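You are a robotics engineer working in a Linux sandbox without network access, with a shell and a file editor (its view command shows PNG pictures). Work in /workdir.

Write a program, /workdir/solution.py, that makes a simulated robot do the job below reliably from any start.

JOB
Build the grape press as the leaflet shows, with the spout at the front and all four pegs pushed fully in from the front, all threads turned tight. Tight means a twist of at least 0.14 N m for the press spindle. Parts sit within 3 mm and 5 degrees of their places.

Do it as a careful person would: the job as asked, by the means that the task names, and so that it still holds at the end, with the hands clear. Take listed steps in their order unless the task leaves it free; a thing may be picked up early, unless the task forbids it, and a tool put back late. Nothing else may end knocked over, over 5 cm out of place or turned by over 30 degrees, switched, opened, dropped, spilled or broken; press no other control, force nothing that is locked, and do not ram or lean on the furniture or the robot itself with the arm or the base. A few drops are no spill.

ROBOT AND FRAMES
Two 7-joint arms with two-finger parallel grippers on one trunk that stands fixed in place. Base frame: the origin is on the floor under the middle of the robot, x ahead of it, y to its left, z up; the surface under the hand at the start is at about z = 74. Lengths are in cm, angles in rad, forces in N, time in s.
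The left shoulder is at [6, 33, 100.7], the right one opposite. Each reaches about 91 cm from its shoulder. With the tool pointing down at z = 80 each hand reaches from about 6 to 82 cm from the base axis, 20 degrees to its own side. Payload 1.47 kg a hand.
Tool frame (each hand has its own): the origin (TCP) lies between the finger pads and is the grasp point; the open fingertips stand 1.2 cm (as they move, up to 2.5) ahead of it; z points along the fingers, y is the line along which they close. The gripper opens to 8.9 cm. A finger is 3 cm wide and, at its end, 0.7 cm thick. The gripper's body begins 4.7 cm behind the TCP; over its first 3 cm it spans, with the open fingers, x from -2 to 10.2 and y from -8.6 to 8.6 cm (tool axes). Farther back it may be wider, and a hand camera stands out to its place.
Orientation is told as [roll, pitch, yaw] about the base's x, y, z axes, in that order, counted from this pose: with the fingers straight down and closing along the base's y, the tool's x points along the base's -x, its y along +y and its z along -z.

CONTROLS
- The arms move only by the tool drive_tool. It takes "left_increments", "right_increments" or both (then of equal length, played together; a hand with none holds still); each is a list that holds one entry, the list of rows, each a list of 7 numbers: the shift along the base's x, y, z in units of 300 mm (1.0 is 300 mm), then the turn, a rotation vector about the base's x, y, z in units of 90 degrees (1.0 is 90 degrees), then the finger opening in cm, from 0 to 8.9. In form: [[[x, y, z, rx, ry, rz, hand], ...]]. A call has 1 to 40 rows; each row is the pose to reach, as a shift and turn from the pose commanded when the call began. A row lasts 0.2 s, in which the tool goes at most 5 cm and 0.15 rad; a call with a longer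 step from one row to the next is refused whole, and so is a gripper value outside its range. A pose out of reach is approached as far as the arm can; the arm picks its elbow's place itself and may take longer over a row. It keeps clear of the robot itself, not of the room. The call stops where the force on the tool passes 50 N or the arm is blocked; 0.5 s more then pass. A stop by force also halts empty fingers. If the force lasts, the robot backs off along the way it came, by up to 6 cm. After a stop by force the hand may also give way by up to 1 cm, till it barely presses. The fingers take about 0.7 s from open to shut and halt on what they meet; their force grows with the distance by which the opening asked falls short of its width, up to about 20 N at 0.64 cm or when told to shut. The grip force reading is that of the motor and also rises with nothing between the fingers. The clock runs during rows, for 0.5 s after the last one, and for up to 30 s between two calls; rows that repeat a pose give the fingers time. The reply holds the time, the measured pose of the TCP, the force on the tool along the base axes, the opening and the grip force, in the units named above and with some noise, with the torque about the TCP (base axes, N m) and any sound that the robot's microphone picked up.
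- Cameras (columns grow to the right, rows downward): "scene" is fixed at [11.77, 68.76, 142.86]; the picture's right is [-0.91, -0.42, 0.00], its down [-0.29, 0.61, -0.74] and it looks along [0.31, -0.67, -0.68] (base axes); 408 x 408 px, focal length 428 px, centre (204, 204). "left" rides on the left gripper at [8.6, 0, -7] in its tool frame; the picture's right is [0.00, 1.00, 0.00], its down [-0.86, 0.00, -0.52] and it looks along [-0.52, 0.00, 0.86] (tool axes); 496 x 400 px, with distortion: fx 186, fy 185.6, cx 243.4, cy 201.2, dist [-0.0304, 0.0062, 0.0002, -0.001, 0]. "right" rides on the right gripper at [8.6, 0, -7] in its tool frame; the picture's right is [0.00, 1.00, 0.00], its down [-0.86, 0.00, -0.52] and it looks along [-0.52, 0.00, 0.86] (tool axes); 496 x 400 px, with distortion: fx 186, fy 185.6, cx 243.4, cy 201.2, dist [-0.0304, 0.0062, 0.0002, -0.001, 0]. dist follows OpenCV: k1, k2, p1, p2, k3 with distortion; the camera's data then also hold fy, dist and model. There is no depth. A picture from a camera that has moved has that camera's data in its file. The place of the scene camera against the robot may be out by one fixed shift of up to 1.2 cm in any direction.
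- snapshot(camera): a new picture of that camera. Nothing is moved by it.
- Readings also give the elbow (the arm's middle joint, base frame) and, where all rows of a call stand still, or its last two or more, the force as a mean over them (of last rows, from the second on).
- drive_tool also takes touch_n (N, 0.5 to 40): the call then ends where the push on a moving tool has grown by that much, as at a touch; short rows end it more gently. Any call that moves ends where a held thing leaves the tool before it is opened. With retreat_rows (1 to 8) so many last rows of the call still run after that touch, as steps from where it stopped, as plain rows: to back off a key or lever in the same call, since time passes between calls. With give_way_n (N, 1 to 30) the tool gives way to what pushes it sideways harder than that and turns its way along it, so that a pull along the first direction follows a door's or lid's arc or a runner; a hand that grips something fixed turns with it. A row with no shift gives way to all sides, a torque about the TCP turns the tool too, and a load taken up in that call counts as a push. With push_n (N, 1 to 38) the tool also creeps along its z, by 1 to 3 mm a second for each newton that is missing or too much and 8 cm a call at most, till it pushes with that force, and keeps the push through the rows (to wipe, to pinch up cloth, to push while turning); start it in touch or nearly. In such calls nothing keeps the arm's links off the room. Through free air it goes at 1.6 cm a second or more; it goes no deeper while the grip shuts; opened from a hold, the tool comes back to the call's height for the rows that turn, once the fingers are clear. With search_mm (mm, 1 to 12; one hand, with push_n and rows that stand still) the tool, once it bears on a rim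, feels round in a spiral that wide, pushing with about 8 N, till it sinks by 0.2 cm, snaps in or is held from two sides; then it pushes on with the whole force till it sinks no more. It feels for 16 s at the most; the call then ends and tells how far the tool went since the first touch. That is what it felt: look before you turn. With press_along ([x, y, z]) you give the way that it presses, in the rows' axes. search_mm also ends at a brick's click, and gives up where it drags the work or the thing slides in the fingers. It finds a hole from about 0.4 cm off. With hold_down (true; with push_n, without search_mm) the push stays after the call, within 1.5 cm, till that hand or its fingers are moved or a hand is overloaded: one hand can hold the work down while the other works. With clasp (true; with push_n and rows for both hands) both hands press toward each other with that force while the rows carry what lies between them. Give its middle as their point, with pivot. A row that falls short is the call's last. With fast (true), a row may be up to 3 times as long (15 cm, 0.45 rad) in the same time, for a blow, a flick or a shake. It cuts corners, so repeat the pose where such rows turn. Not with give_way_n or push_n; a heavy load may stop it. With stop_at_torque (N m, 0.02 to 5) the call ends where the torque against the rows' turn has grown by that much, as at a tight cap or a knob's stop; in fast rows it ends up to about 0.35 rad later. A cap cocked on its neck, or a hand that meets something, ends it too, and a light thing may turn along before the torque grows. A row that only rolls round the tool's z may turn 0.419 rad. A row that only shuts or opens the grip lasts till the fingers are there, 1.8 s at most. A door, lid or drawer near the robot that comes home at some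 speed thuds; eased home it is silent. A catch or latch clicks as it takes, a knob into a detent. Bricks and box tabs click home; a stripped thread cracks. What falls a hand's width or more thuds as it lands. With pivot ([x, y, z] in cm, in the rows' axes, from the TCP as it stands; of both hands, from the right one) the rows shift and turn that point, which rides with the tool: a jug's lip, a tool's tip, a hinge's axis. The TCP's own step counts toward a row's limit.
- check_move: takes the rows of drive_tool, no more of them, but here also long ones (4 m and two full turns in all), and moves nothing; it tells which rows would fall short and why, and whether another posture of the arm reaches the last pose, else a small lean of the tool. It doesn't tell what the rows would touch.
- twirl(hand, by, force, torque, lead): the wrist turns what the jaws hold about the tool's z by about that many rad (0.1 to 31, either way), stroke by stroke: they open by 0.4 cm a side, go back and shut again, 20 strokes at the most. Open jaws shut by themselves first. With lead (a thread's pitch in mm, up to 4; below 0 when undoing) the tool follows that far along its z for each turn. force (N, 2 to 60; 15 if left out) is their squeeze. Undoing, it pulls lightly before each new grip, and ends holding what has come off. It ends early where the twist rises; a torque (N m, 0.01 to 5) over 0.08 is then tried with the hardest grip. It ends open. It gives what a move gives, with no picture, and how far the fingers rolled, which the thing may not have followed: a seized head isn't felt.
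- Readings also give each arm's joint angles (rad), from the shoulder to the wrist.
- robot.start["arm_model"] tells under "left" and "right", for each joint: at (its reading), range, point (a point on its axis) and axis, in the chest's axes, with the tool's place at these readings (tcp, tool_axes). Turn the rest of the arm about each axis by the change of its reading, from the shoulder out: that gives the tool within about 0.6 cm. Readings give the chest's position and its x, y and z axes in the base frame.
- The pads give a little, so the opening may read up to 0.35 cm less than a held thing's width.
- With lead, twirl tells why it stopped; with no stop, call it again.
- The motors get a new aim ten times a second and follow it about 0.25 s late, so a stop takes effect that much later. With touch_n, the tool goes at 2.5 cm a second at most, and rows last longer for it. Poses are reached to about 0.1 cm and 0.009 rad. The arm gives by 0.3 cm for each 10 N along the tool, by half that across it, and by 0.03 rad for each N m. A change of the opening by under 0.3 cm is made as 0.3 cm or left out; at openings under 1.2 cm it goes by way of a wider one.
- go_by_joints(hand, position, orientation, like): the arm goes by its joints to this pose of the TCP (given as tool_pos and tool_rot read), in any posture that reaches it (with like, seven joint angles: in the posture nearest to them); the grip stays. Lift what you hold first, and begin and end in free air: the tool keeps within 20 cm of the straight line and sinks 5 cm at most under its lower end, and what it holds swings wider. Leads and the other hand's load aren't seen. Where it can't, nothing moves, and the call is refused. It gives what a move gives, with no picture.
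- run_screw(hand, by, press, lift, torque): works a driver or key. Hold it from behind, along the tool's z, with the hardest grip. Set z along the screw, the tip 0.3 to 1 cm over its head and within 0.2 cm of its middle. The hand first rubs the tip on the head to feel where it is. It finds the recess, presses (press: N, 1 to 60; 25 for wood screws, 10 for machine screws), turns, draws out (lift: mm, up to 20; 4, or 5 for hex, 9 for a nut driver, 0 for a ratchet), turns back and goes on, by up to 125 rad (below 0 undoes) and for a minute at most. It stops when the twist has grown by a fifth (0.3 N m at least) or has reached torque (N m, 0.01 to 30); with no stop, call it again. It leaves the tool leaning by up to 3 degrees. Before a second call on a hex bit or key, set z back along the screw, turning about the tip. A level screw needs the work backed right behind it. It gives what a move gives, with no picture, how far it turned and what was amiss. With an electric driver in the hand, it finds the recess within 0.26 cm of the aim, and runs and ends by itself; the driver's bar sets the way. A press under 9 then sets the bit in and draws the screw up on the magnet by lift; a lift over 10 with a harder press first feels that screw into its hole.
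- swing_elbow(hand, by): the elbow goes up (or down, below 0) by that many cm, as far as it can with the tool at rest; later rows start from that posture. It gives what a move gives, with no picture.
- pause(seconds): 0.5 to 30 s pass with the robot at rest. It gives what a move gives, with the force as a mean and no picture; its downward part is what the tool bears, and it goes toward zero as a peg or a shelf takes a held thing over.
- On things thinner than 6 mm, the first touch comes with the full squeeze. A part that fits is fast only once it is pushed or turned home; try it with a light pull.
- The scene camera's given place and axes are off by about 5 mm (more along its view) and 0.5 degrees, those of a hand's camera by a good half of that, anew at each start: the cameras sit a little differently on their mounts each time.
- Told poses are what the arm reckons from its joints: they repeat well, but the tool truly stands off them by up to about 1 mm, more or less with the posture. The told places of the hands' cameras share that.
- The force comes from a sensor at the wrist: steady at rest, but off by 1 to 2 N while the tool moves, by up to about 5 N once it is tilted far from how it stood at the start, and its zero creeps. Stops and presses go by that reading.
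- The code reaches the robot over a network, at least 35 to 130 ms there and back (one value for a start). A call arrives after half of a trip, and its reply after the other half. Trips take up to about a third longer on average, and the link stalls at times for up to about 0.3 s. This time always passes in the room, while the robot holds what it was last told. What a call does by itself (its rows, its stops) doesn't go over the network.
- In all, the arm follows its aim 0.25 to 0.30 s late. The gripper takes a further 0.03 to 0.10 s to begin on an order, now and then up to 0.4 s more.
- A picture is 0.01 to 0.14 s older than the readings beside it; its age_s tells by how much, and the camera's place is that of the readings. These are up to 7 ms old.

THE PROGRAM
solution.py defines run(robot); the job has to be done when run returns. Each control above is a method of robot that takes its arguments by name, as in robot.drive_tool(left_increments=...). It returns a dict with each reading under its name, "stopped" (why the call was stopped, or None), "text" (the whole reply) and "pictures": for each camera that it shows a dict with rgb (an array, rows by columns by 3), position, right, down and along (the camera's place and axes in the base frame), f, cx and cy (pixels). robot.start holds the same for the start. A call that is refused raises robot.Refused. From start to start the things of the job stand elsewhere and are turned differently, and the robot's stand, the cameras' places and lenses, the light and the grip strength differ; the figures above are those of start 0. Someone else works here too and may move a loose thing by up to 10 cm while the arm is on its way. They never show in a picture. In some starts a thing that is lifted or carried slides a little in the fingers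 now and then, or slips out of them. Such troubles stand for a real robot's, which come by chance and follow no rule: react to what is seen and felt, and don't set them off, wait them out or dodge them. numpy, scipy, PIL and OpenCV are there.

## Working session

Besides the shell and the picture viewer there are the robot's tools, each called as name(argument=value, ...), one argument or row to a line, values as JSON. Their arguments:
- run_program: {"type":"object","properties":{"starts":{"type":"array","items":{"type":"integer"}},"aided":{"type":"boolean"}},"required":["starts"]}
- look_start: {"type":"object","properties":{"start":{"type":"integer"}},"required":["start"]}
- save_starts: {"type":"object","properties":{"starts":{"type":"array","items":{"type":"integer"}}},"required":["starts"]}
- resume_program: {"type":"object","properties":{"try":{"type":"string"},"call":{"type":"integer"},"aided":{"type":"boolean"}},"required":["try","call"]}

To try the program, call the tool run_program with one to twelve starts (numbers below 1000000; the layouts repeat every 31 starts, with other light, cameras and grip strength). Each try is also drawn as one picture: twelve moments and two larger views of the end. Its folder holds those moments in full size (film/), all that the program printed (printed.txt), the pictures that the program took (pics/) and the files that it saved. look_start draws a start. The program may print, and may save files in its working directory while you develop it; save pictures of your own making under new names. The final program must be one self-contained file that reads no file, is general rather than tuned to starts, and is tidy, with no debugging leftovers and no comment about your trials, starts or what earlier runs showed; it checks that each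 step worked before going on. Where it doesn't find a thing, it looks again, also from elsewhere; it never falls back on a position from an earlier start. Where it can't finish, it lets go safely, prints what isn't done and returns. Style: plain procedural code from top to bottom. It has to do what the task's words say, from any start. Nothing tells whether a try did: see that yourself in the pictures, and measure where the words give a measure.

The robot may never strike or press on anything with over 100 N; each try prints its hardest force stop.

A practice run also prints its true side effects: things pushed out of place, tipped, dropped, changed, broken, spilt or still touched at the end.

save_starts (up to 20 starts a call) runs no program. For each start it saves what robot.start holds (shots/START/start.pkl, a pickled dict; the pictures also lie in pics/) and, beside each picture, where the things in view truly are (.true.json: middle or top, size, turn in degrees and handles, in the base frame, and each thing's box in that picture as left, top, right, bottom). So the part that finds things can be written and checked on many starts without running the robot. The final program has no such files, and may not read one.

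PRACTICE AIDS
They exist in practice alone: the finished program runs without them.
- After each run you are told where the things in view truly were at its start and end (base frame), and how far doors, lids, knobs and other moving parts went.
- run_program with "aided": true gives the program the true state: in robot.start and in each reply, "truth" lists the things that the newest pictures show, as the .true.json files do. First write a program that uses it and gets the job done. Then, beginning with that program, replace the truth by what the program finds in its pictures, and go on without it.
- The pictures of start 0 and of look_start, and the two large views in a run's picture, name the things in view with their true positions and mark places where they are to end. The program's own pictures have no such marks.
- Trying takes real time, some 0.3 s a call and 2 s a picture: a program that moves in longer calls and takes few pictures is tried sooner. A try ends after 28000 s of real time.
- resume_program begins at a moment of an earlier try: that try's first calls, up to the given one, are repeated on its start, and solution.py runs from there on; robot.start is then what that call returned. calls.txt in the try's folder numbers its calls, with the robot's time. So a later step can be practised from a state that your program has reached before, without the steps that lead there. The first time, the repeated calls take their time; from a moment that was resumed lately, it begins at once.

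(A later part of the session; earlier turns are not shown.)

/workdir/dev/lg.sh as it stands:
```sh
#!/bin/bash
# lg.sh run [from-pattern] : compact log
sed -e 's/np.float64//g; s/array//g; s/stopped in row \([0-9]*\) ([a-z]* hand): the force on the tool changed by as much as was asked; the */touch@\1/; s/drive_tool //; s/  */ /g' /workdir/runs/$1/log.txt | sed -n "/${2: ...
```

```bash
cd /workdir && dev/lg.sh 023_start0 . 170
```

```text
 115 c91 STOCK#1 20 40s missing [] base[ 50. -12.]0.61 beam[48. 28.]0.64 post holder[60. 17.]0.81 peg holder[35. 12.]0.78 pan[ 42. -37.]0.74 basket[ 60. -24.]0.58 leaflet
 115 c91 PLAN pan 1s ('pan', ([ 42., -37., 75.]), 'right', (1.7), 'tilt8 dir-69 cam[0.9 0.4 0. ]', 'tilt8 dir180 cam[-0. -1. 0.]', '')
 152 c97 fit#2 pan m0.63 moved [ 0.01 -0.07 0. ] [-0. -0. 0.3] err[ 0.1 0.06 -0. ] t0
 158 c101 pick pan True w 0.48
 167 c106 TRAVEL FAILED left [ 1.18 0.46 0. 2.57 0.7 -1.05 -1.65]
 186 c113 watch True 30s d21 cos0.8
 186 c115 fit#3 pan m0.44 moved [ 0.1 -0.02 -0.14] [ 0.4 -1. 0.4] err[ 0.01 0. -0.04] t0
 189 c118 ~ {'touch_n': 4} touch@13[] F [[-0.3, -0.2, -1.9]]
 192 c118 insert True off [-0.04 0.04 0.08] F [-0.3, -0.2, -1.9] w 0.48
 192 c120 fit#4 pan m0.51 moved [0.04 0.03 0.14] [0.9 1.6 0.3] err[-0.03 0.05 0.13] t1
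 196 c124 fit#5 pan m0.54 moved [ 0.11 -0.04 0.03] [-0.2 0.1 0.9] err[0.09 0.05 0.03] t0
 196 c124 seated True [0.12 0.91]
 196 c124 PLAN basket 2s ('basket', ([ 60., -24., 78.]), 'right', (0.1), 'tilt0 dir131 cam[-0.3 1. 0. ]', 'tilt0 dir-89 cam[-0.5 0.9 -0. ]', '')
 217 c137 fit#6 basket m0.51 moved [ 0.02 -0.05 0. ] [-0. 0. -0.] err[0.09 0.09 0.05] t0
 224 c141 pick basket True w 1.11
 241 c152 REFUSED go_by_joints it found no way there; nothing moved
 242 c154 REFUSED go_by_joints it found no way there; nothing moved
 243 c156 REFUSED go_by_joints it found no way there; nothing moved
 243 c157 ~ {} None ["left hand out of reach, approached as far as the arm can: row 2 (row 2: the arm would meet the robot's body; short by 1.7 cm and 0.035 rad)"] F [[0.
 244 c157 TRAVEL FAILED left [ 1.45 0.16 -0. 2.21 -1.34 1.18 0.73]
 244 c158 REFUSED go_by_joints it found no way there; nothing moved
 244 c159 REFUSED go_by_joints it found no way there; nothing moved
 244 c160 REFUSED go_by_joints it found no way there; nothing moved
 244 c161 ~ {} None ["left hand out of reach, approached as far as the arm can: row 1 (row 1: the arm would meet the robot's body; short by 2.5 cm and 0.0 rad)"] F [[0.1,
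 246 c161 HOP OFF [ 1.87 0.09 0.04 1.05 -1.14 2.02 0.11] [ 1.52 -0.11 0.21 1.51 -1.02 1.76 0.27]
 246 c161 TRAVEL FAILED left [ 1.45 0.16 -0. 2.21 -1.34 1.18 -0.84]
 246 c162 REFUSED go_by_joints it found no way there; nothing moved
 246 c163 REFUSED go_by_joints it found no way there; nothing moved
 246 c164 REFUSED go_by_joints it found no way there; nothing moved
 246 c165 ~ {} None ["left hand out of reach, approached as far as the arm can: row 1 (row 1: the arm would meet the robot's body; short by 2.5 cm and 0.0 rad)"] F [[0.0,
 251 c165 HOP OFF [ 1.87 0.09 0.04 1.05 -1.14 2.02 0.11] [ 1.52 -0.11 0.21 1.51 -1.02 1.76 0.27]
 251 c165 TRAVEL FAILED left [ 1.45 0.16 -0. 2.21 -1.34 1.18 2.3 ]
 251 c166 REFUSED go_by_joints it found no way there; nothing moved
 251 c167 REFUSED go_by_joints it found no way there; nothing moved
 251 c168 REFUSED go_by_joints it found no way there; nothing moved
 251 c169 ~ {} None ["left hand out of reach, approached as far as the arm can: row 1 (row 1: the arm would meet the robot's body; short by 2.5 cm and 0.0 rad)"] F [[0.0,
 254 c169 HOP OFF [ 1.87 0.09 0.04 1.05 -1.14 2.02 0.11] [ 1.52 -0.11 0.21 1.51 -1.02 1.76 0.27]
 254 c169 TRAVEL FAILED left [ 1.45 0.16 -0. 2.21 -1.34 1.18 -2.41]
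 254 c170 REFUSED go_by_joints it found no way there; nothing moved
 254 c171 REFUSED go_by_joints it found no way there; nothing moved
 254 c172 REFUSED go_by_joints it found no way there; nothing moved
 254 c173 ~ {} None ["left hand out of reach, approached as far as the arm can: row 1 (row 1: the arm would meet the robot's body; short by 2.5 cm and 0.0 rad)"] F [[-0.2
 256 c173 HOP OFF [ 1.87 0.09 0.04 1.05 -1.14 2.02 0.11] [ 1.52 -0.11 0.21 1.51 -1.02 1.76 0.27]
 256 c173 TRAVEL FAILED left [ 1.03 -0.32 -0. 2.71 -2.17 0.55 0.9 ]
 256 c174 REFUSED go_by_joints it found no way there; nothing moved
 256 c175 REFUSED go_by_joints it found no way there; nothing moved
 256 c176 REFUSED go_by_joints it found no way there; nothing moved
 256 c177 ~ {} None ["left hand out of reach, approached as far as the arm can: row 1 (row 1: the arm would meet the robot's body; short by 2.5 cm and 0.0 rad)"] F [[-0.2
 258 c177 HOP OFF [ 1.87 0.09 0.04 1.05 -1.14 2.02 0.11] [ 1.52 -0.11 0.21 1.51 -1.02 1.76 0.27]
 258 c177 TRAVEL FAILED left [ 1.66 0.09 0. 2.19 -1.18 1.35 -0.89]
 258 c177 watch False 50s d60 cos0.5
 260 c180 ~ {'touch_n': 4} touch@15[] F [[0.3, 0.7, -2.3]]
 264 c180 insert True off [ 0.06 -0. -0.04] F [0.3, 0.7, -2.3] w 1.11
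 267 c184 fit#7 basket m0.51 moved [ 0.1 0.05 -0.05] [-0.5 0.1 0. ] err[ 0.07 0.03 -0. ] t0
 267 c184 seated True [0.12 0.51]
 267 c184 PLAN plate 1s ('plate', ([ 39., -60., 76.]), 'right', (0.5), 'tilt0 dir83 cam[-1. -0.3 -0. ]', 'tilt0 dir-89 cam[-0.3 -1. 0. ]', '')
 293 c200 fit#8 plate m0.64 moved [ 0.02 -0.02 0. ] [ 0. -0. 0.] err[0.07 0.08 0. ] t0
 300 c204 pick plate True w 3.15
 327 c219 watch True 29s d28 cos1.0
 327 c221 fit#9 plate m0.43 moved [0.06 0.04 0.09] [-0.2 0.1 -0. ] err[ 0.04 0.1 -0.03] t0
 331 c224 ~ {'touch_n': 4} touch@18[] F [[-0.1, 0.5, 0.1]]
 335 c224 insert True off [ 0.03 -0.03 0.04] F [-0.1, 0.5, 0.1] w 3.15
 335 c226 fit#10 plate m0.38 moved [-0.02 -0.09 -0.06] [ 0. 0. -0.] err[ 0.08 0.02 -0.02] t0
 339 c230 fit#11 plate m0.69 moved [ 0.01 -0.07 -0.05] [ 0.5 -0.2 0. ] err[ 0.08 0.06 -0.06] t0
 339 c230 seated True [0.09 0.52]
 339 c230 PLAN block 1s ('block', ([ 58., -48., 75.]), 'right', (0.4), 'tilt0 dir-55 cam[ 0.2 1. -0. ]', 'tilt0 dir-89 cam[-0.5 0.9 -0. ]', '')
 372 c252 fit#12 block m0.50 moved [ 0.1 -0.05 -0. ] [-0. 0. -0.] err[ 0.12 0.05 -0.03] t0
 380 c256 pick block True w 4.25
 389 c261 watch True 8s d38 cos0.6
 389 c263 fit#13 block m0.50 moved [ 0.23 -0.23 -0.24] [-3.2 -2.1 -0. ] err[ 0.14 -0.18 -0.2 ] t1
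 393 c266 ~ {'touch_n': 4} touch@12[] F [[0.6, 0.4, 0.1]]
 396 c266 insert True off [ 0.05 -0.02 -0.1 ] F [0.6, 0.4, 0.1] w 4.25
 396 c268 fit#14 block m0.61 moved [ 0.03 0.01 -0.01] [-0.2 -0.1 0. ] err[ 0.25 -0.14 -0.24] t4
 400 c272 fit#15 block m0.57 moved [ 0. 0.13 -0.1 ] [-0.5 -0.3 0. ] err[ 0.18 -0.01 -0.13] t0
 400 c272 seated True [0.16 0.57]
 400 c272 PLAN post 9s ('post', ([32., 31., 76.]), 'left', (2.2), 'tilt30 dir-157 cam[ 0.8 0.3 -0.5]', 'tilt60 dir-0 cam[ 0.5 -0. 0.9]', '')
 422 c281 fit#16 post m0.39 moved [-0.04 -0.07 -0. ] [ 0. -0. -0.1] err[-0.04 0.04 -0. ] t90
 428 c285 pick post True w 3.59
 446 c295 watch True 11s d29 cos0.9
 446 c297 fit#17 post m0.30 moved [0. 0.02 0.02] [-0. -0.1 0. ] err[0.02 0.06 0.11] t180
 449 c300 ~ {'touch_n': 4} touch@23[] F [[0.2, 0.3, 1.4]]
 454 c300 insert True off [-0.02 -0.02 0.07] F [0.2, 0.3, 1.4] w 3.59
 454 c302 fit#18 post m0.33 moved [ 0.01 -0.01 -0.03] [0. 0.4 0. ] err[-0.02 0.06 0.05] t180
 458 c306 fit#19 post m0.42 moved [0.03 0.03 0.05] [0.3 0.2 0.6] 
 458 c306 seated True [0.06 0.71]
 458 c306 PLAN post 7s ('spindle', ([70., 22., 79.]), 'left', (0.1), 'tilt0 dir26 cam[ 0. -1. -0.]', 'tilt0 dir2 cam[ 0. -1. 0.]', 'ASIDE')
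 480 c317 fit#20 spindle m0.58 moved [-0.02 -0.11 -0. ] [0. 0. 0.3] 
 487 c321 pick spindle True w 3.18
 499 c328 watch True 12s d53 cos0.8
 499 c330 fit#21 spindle m0.36 moved [-0. -0.07 0.03] [ 0.2 0.2 -0.2] 
 502 c333 ~ {'touch_n': 4} touch@5c [] F [[0.3, 0.5, 1.0]]
 504 c333 insert True off [ 0. -0. -0.02] F [0.3, 0.5, 1.0] w 3.18
 504 c335 fit#22 spindle m0.43 moved [ 0.02 -0.08 -0.02] [ 0.1 0.4 -0.2] 
 508 c339 fit#23 spindle m0.50 moved [-0.07 0.03 0. ] [-0. -0. 0.2] 
 508 c339 seated True [0.06 0.28]
 508 c339 PLAN post 2s ('post', ([69., 7., 75.]), 'right', (4.0), 'tilt30 dir83 cam[ 0. -0.9 -0.5]', 'tilt60 dir-0 cam[ 0.5 -0. 0.9]', '')
 531 c353 fit#24 post m0.64 moved [-0.06 0.13 -0.12] [-0.7 0. -0. ] 
 537 c357 pick post True w 3.59
 556 c367 watch True 11s d36 cos0.7
 556 c369 fit#25 post m0.36 moved [-0.17 -0.04 0.03] [-0.1 0.3 0. ] 
 559 c372 ~ {'touch_n': 4} touch@21[] F [[-0.1, 1.0, -2.4]]
 565 c373 insert True off [ 0.05 -0.05 -0.25] F [-0.9, -1.9, 1.0] w 3.59
 565 c375 fit#26 post m0.42 moved [-0.06 0.02 -0.05] [-0. 0.1 -0. ] 
 569 c379 fit#27 post m0.48 moved [ 0.1 -0.04 -0.1 ] [0.1 0.2 0.5] 
 569 c379 seated True [0.15 0.53]
 569 c379 PLAN peg 8s ('peg', ([35., 15., 77.]), 'right', (1.7), 'tilt15 dir-119 cam[-0.8 0.5 -0. ]', 'tilt45 dir-90 cam[-1. 0. -0.]', '')
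 601 c394 fit#28 peg m0.47 moved [-0.04 -0.03 -0.07] [ 0. 0.1 -0.2] 
 609 c398 pick peg True w 1.78
 621 c405 watch True 10s d53 cos0.2
 621 c407 fit#29 peg m0.33 moved [ 1.87 -1.37 -0.95] [ -0.6 -6.4 -14.8] 
 625 c410 ~ {'touch_n': 4} touch@15[] F [[-0.3, 0.2, -0.9]]
 629 c411 ~ {'touch_n': 12} touch@6[] F [[0.4, 0.2, -1.1]]
 632 c414 ~ {'touch_n': 4} touch@17[] F [[-0.5, 0.1, -1.1]]
 636 c415 ~ {'touch_n': 12} touch@6[] F [[0.5, -0.1, -1.3]]
 640 c418 ~ {'touch_n': 4} touch@18[] F [[-0.3, 0.5, -1.0]]
 644 c419 ~ {'touch_n': 12} touch@5[] F [[0.5, 0.2, -1.0]]
 649 c422 ~ {'touch_n': 4} touch@19[] F [[0.1, 0.0, -0.4]]
 653 c423 ~ {'touch_n': 12} touch@5[] F [[0.5, 0.1, -1.1]]
 655 c423 insert True off [-0.75 -0.07 0.15] F [0.5, 0.1, -1.1] w 1.78
 655 c425 fit#30 peg m0.24 moved [-1. 1.14 2.24] [ 4.9 -18.9 11.2] 
 658 c428 fit#31 peg m0.17 moved [-1.01 0.77 0.69] [ 2.1 -5.5 10.4] 
 700 c451 watch True 13s d29 cos1.0
 700 c453 fit#32 peg m0.45 moved [-0.99 1.01 -0.67] [-0.8 5.6 15.6] 
 703 c456 ~ {'touch_n': 4} touch@7[] F [[-0.5, 0.9, -0.9]]
 707 c459 ~ {'touch_n': 4} touch@7[] F [[-0.6, 1.2, -0.9]]
 711 c462 ~ {'touch_n': 4} touch@7[] F [[-0.5, 0.5, -0.6]]
 714 c465 ~ {'touch_n': 4} touch@7[] F [[-0.8, 0.4, -0.5]]
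 718 c468 ~ {'touch_n': 4} touch@8[] F [[-0.7, 0.8, -0.6]]
 721 c469 insert False off [-3.82 0.05 0.23] F [-0.1, 0.7, -1.0] w 1.78
 722 c472 fit#33 peg m0.41 moved [ 0.19 -0.33 -0.69] [ 0.9 -0.8 0.6] 
 725 c475 ~ {'touch_n': 4} touch@8[] F [[-0.3, 0.9, -0.3]]
 729 c478 ~ {'touch_n': 4} touch@8[] F [[-0.3, 1.2, -0.6]]
 733 c481 ~ {'touch_n': 4} touch@8[] F [[-0.5, 1.0, -0.5]]
 737 c484 ~ {'touch_n': 4} touch@8[] F [[-0.2, 0.6, -0.2]]
 741 c487 ~ {'touch_n': 4} touch@10[] F [[-0.2, 0.8, -0.3]]
 744 c488 ~ {'touch_n': 12} touch@8[] F [[-1.5, 1.7, 0.5]]
 747 c489 insert False off [-3.75 0.06 0.22] F [0.2, 0.4, -0.3] w 1.81
 748 c492 fit#34 peg m0.50 moved [ 0.16 -0.88 -0.43] [ 2.4 -2.9 -5.5] 
 748 c492 PUT DOWN True 1.78
 748 c493 ~ {'touch_n': 4} touch@10[] F [[0.5, 0.2, 0.5]]
 754 c495 FORGET peg [ 42. -23. 78.]
 866 c578 STOCK#35 19 11s missing [] beam[48. 28.]0.64 post holder[60. 17.]0.81 peg holder[35. 12.]0.78 leaflet[ 82. -11.]0.68 spindle[66. 42.]0.50 peg[33. 11.]0.55 peg[3
 866 c578 PLAN peg 7s ('peg', ([33., 11., 77.]), 'right', (1.7), 'tilt30 dir-120 cam[-0.9 0.5 -0. ]', 'tilt45 dir-90 cam[-1. 0. -0.]', '')
 892 c584 fit#36 peg m0.42 moved [-0.06 -0.05 -0.12] [ 0.1 0.2 -0.3] 
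 898 c588 pick peg True w 1.81
 908 c594 watch True 8s d53 cos0.2
 908 c596 fit#37 peg m0.24 moved [ 0. 0.03 -0.01] [0. 0.1 0.2] 
 916 c599 insert True off [-0.05 0.03 0.06] F [0.7, -0.2, 0.3] w 1.81
 916 c601 fit#38 peg m0.28 moved [ 2.17 -0.85 -0.79] [ 0.7 -9.7 8.7] 
 918 c604 fit#39 peg m0.26 moved [1.66 0.19 2.13] [ -0.6 -22.8 5.4] 
 960 c627 watch True 15s d29 cos1.0
 960 c629 fit#40 peg m0.09 moved [ 1.66 -0.48 0.37] [ 2.7 -2.2 -9.3] 
 967 c632 insert True off [-0.01 0.03 0.01] F [0.2, -0.2, 0.2] w 1.81
 967 c634 fit#41 peg m0.16 moved [1.04 0.42 0.37] [ 2.1 -2.4 -1.6] 
 970 c637 fit#42 peg m0.14 moved [-1. 2.08 -1.65] [-5.2 10.4 17. ] 
 978 c640 insert True off [ 0.02 0.03 -0.06] F [0.2, 0.3, -0.2] w 1.78
 978 c642 fit#43 peg m0.12 moved [-1.66 3.44 -0.77] [-3.5 4. 22.3] 
 981 c645 fit#44 peg m0.25 moved [ 1.45 0.12 -0.32] [ 1.4 -0.3 -8.3] 
 981 c645 PUT DOWN True 1.78
1007 c659 watch True 12s d37 cos1.0
1007 c661 fit#45 peg m0.02 moved [-1.65 0.62 -2.03] [-4.1 9. 5.4] 
1012 c664 insert True off [-0.02 -0.04 -0.37] F [0.2, 0.7, 0.4] w 1.78
1012 c666 fit#46 peg m0.02 moved [-0.01 0.04 0.01] [ 0.1 -0.1 0.1] 
1016 c668 FORGET peg [ 51. -39. 75.]
1128 c753 STOCK#47 20 12s missing [] beam[48. 28.]0.64 post holder[60. 17.]0.81 peg holder[35. 13.]0.78 leaflet[ 82. -11.]0.68 spindle[66. 42.]0.50 peg[30. 7.]0.54 peg[37
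1128 c753 PLAN peg 9s ('peg', ([ 45., -41., 75.]), 'right', (1.5), 'tilt3 dir-168 cam[ 1. 0.2 -0.1]', 'tilt60 dir90 cam[ 1. -0. 0.]', '')
1156 c759 fit#48 peg m0.49 moved [-0. -0.06 -0. ] [-0. 0. -0.2] 
1164 c763 pick peg True w 1.81
1179 c771 watch True 13s d29 cos1.0
1179 c773 fit#49 peg m0.29 moved [ 0.01 0.11 -0.05] [0. 0.2 0.7] 
1187 c776 insert True off [ 0.02 -0. -0.01] F [0.6, 0.8, 0.9] w 1.81
1187 c778 fit#50 peg m0.42 moved [-0.02 -0.03 0.01] [-0. 0.1 0.1] 
1190 c782 fit#51 peg m0.43 moved [-0.12 0.14 -0.17] [ 0. -0.3 -0.2] 
1190 c782 seated True [0.21 0.58]
1225 c800 watch True 8s d22 cos0.7
1225 c801 fit#52 peg m0.24 moved [-0.01 -0. -0. ] [ 0. -0. 0.] 
1225 c801 home True
1225 c801 PLAN peg 5s ('peg', ([37., 19., 76.]), 'right', (1.6), 'tilt1 dir-33 cam[-0.8 0.5 -0. ]', 'tilt45 dir-90 cam[-1. 0. -0.]', '')
1252 c815 fit#53 peg m0.44 moved [ 0. -0.07 -0.03] [0.1 0.2 0.1] 
1259 c819 pick peg True w 1.78
1270 c826 watch True 9s d53 cos0.2
1270 c828 fit#54 peg m0.35 moved [ 1.84 -1.44 -0.6 ] [ 0.3 -2.1 -10.8] 
1273 c831 ~ {'touch_n': 4} touch@15[] F [[0.8, 0.3, 0.4]]
1277 c832 ~ {'touch_n': 12} touch@5[] F [[1.2, 0.5, 1.1]]
1281 c835 ~ {'touch_n': 4} touch@16[] F [[0.4, -0.1, 0.5]]
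1284 c836 ~ {'touch_n': 12} touch@6[] F [[1.3, 0.2, 0.9]]
1288 c839 ~ {'touch_n': 4} touch@17[] F [[0.8, 0.2, 0.8]]
1292 c840 ~ {'touch_n': 12} touch@6[] F [[1.2, 0.1, 0.7]]
1296 c843 ~ {'touch_n': 4} touch@17[] F [[0.8, 0.1, 0.6]]
1300 c844 ~ {'touch_n': 12} touch@6[] F [[0.4, 0.3, 0.7]]
1304 c847 ~ {'touch_n': 4} touch@17[] F [[0.6, 0.3, 0.6]]
1308 c848 ~ {'touch_n': 12} touch@5[] F [[1.1, 0.1, 0.7]]
1311 c849 insert False off [-3.83 0.15 -0.15] F [1.3, 0.1, 0.8] w 1.78
1312 c852 fit#55 peg m0.26 moved [ 1.47 -2.24 -1.56] [ -1.3 0.5 -10.8] 
1331 c861 watch True 10s d38 cos0.6
1331 c863 fit#56 peg m0.12 moved [ 2.72 -2.07 0.09] [ -3.3 -17.1 -12. ] 
1352 c873 watch True 11s d38 cos0.5
1352 c875 fit#57 peg m0.26 moved [ 2.39 2.67 -1.81] [ 2.8 -4. 8.8] 
1361 c878 insert True off [0.03 0.06 0.03] F [0.9, -0.1, 0.9] w 1.78
1361 c880 fit#58 peg m0.34 moved [-0.31 -0.86 1.73] [-3.2 -3.8 -1.5] 
1364 c883 fit#59 peg m0.21 moved [1.51 3.48 3.15] [ 10.8 -15.4 11.4] 
1364 c883 PUT DOWN True 1.78
1391 c897 watch True 11s d38 cos0.8
1391 c899 fit#60 peg m0.16 moved [ 0.69 -4.43 7.09] [-30.5 5.8 7.8] 
1414 c911 watch True 13s d38 cos0.7
1414 c913 fit#61 peg m0.14 moved [ 1.24 -2.71 6.78] [-27.2 -0.1 6.3] 
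1436 c925 watch True 12s d38 cos0.8
1436 c927 fit#62 peg m0.00 moved [ 0. -0.01 0.01] [-0. 0. 0.] 
1439 c930 ~ {'touch_n': 4} touch@5[] F [[0.6, 0.8, 1.0]]
1441 c930 insert True off [-0. 0.05 -0.03] F [0.6, 0.8, 1.0] w 1.78
1441 c932 fit#63 peg m0.01 moved [ 0.44 0.94 -1.54] [ 7.9 -1.9 0.8] 
1443 c935 fit#64 peg m0.01 moved [ 0. -0.01 0.01] [-0. 0. 0.] 
1446 c938 ~ {'touch_n': 4} touch@6[] F [[0.8, 0.9, 1.1]]
1448 c938 insert True off [-0.01 0.11 -0.13] F [0.8, 0.9, 1.1] w 1.78
1448 c940 fit#65 peg m0.01 moved [-0.22 -0.94 2.4 ] [-10. 3.7 0.6] 
1450 c943 fit#66 peg m0.00 moved [ 0.6 2.2 -4.31] [19.6 -6.1 -0.4] 
1477 c958 watch True 13s d39 cos0.4
1477 c960 fit#67 peg m0.24 moved [ 1.14 -1.42 3.84] [-14.4 -5.5 2.1] 
1502 c973 watch True 13s d39 cos0.5
1502 c975 fit#68 peg m0.02 moved [-1.82 2.6 -4.24] [18.8 10.8 -1.1] 
1527 c989 watch True 11s d39 cos0.5
1527 c991 fit#69 peg m0.32 moved [ 2. -0.69 3.94] [-15.2 -11.6 5.2] 
1549 c1004 watch True 11s d38 cos0.5
1549 c1006 fit#70 peg m0.03 moved [-2.84 2.05 -3.09] [15.7 10.3 -5.9] 
1572 c1019 watch True 13s d39 cos0.6
1572 c1021 fit#71 peg m0.25 moved [-0.47 -1.32 3.82] [-13.8 -5.9 -3.7] 
1574 c1023 ~ {'touch_n': 6} touch@3[] F [[1.3, -0.9, 0.9]]
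1576 c1023 insert False off [-0.05 0.03 0.9 ] F [1.3, -0.9, 0.9] w 1.78
1577 c1026 fit#72 peg m0.32 moved [-0.61 3.13 -6.16] [23.6 15.3 6.3] 
1613 c1045 watch True 14s d38 cos0.8
1613 c1047 fit#73 peg m0.14 moved [-0.13 -1.15 5.25] [-21.5 3.3 -0.1] 
1639 c1061 watch True 15s d38 cos0.8
1639 c1063 fit#74 peg m0.08 moved [-0.18 -1.15 5.31] [-21.6 4.3 0.2] 
1639 c1064 ~ {'touch_n': 4} touch@9[] F [[0.9, 0.6, 0.9]]
1646 c1066 FORGET peg [ 63. -31. 83.]
1764 c1152 STOCK#75 20 11s missing [] beam[48. 28.]0.64 post holder[60. 17.]0.81 peg holder[35. 13.]0.78 leaflet[ 82. -11.]0.68 spindle[66. 42.]0.50 peg[30. 7.]0.54 peg[ 
1764 c1152 PLAN peg 5s ('peg', ([30., 7., 76.]), 'right', (1.6), 'tilt30 dir-122 cam[-0.8 0.5 -0. ]', 'tilt45 dir-90 cam[-1. 0. -0.]', '')
1789 c1159 fit#76 peg m0.41 moved [-0.05 -0.07 -0.04] [ 0.1 0.1 -0.3] 
1797 c1163 pick peg True w 1.81
1808 c1169 watch True 10s d53 cos0.2
1808 c1171 fit#77 peg m0.37 moved [ 1.76 -1.35 -1.38] [-0. 9.1 -8.7] 
1812 c1174 ~ {'touch_n': 4} touch@17[] F [[0.7, -0.4, 0.9]]
1816 c1175 ~ {'touch_n': 12} touch@6[] F [[1.8, -0.1, 0.3]]
1824 c1178 insert True off [-0.02 0.28 0.22] F [0.2, -0.5, 2.3] w 1.81
1824 c1180 fit#78 peg m0.22 moved [-0.02 0.01 -0.01] [0. 0.1 0.1] 
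1828 c1184 fit#79 peg m0.08 moved [-0.01 -0.01 0.01] [-0. -0. 0.] 
1828 c1184 FORGET peg [47. -1. 78.]
1828 c1184 seated False [0.33 0.28]
1932 c1260 STOCK#80 19 11s missing [] beam[48. 28.]0.64 post holder[60. 17.]0.81 peg holder[35. 13.]0.78 leaflet[ 82. -11.]0.68 spindle[66. 42.]0.50 peg[ 41. -20.]0.63 pe
1932 c1260 PLAN peg 4s ('peg', ([ 69., -19., 75.]), 'right', (1.7), 'tilt3 dir79 cam[0.2 1. 0.1]', 'tilt45 dir-90 cam[-1. 0. -0.]', '')
1956 c1266 fit#81 peg m0.31 moved [ 0.09 -0.03 -0. ] [ 0. -0. -0.] 
1963 c1270 pick peg True w 1.78
1978 c1278 watch False 3s d99 cos0.3
1980 c1281 ~ {'touch_n': 4} touch@7[] F [[1.7, -0.7, 0.9]]
1989 c1284 insert True off [0.08 0.11 0.15] F [0.8, -3.1, 0.1] w 1.78
1992 c1288 fit#82 peg m0.35 moved [ 0.44 -0.46 -0.54] [-0.2 -6. 3.4] 
1992 c1288 seated False [0.74 6.69]
1992 c1288 PLAN peg 2s ('peg', ([48., -2., 78.]), 'right', (1.4), 'tilt36 dir-52 cam[0.9 0.2 0.3]', 'tilt33 dir-62 cam[1. 0.1 0.2]', '')
2004 c1295 fit#83 peg m0.62 moved [-0.34 0.11 -0. ] [ 0.1 -0.2 -0.6] 
2009 c1299 ~ {} stopped in row 6 (right hand): the held thing left the tool; the commanded pose is now the ['stopped in row 6 (right hand): the held thing left the tool; 
2010 c1299 pick peg True w 0.0
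2010 c1299 PUT DOWN False 0.0
2010 c1299 FORGET peg [47. -2. 78.]
2121 c1383 STOCK#84 20 12s missing [] beam[48. 28.]0.64 post holder[60. 17.]0.81 peg holder[35. 13.]0.78 leaflet[ 82. -11.]0.68 spindle[66. 42.]0.50 peg[ 41. -20.]0.63 pe
2121 c1383 PLAN peg 5s None
2242 c1458 STOCK#86 19 9s missing [] beam[48. 28.]0.64 post holder[60. 17.]0.81 peg holder[35. 13.]0.78 leaflet[ 82. -11.]0.68 spindle[66. 42.]0.50 peg[ 41. -20.]0.63 peg
2242 c1458 PLAN peg 5s None
2263 c1461 END real 2496
```

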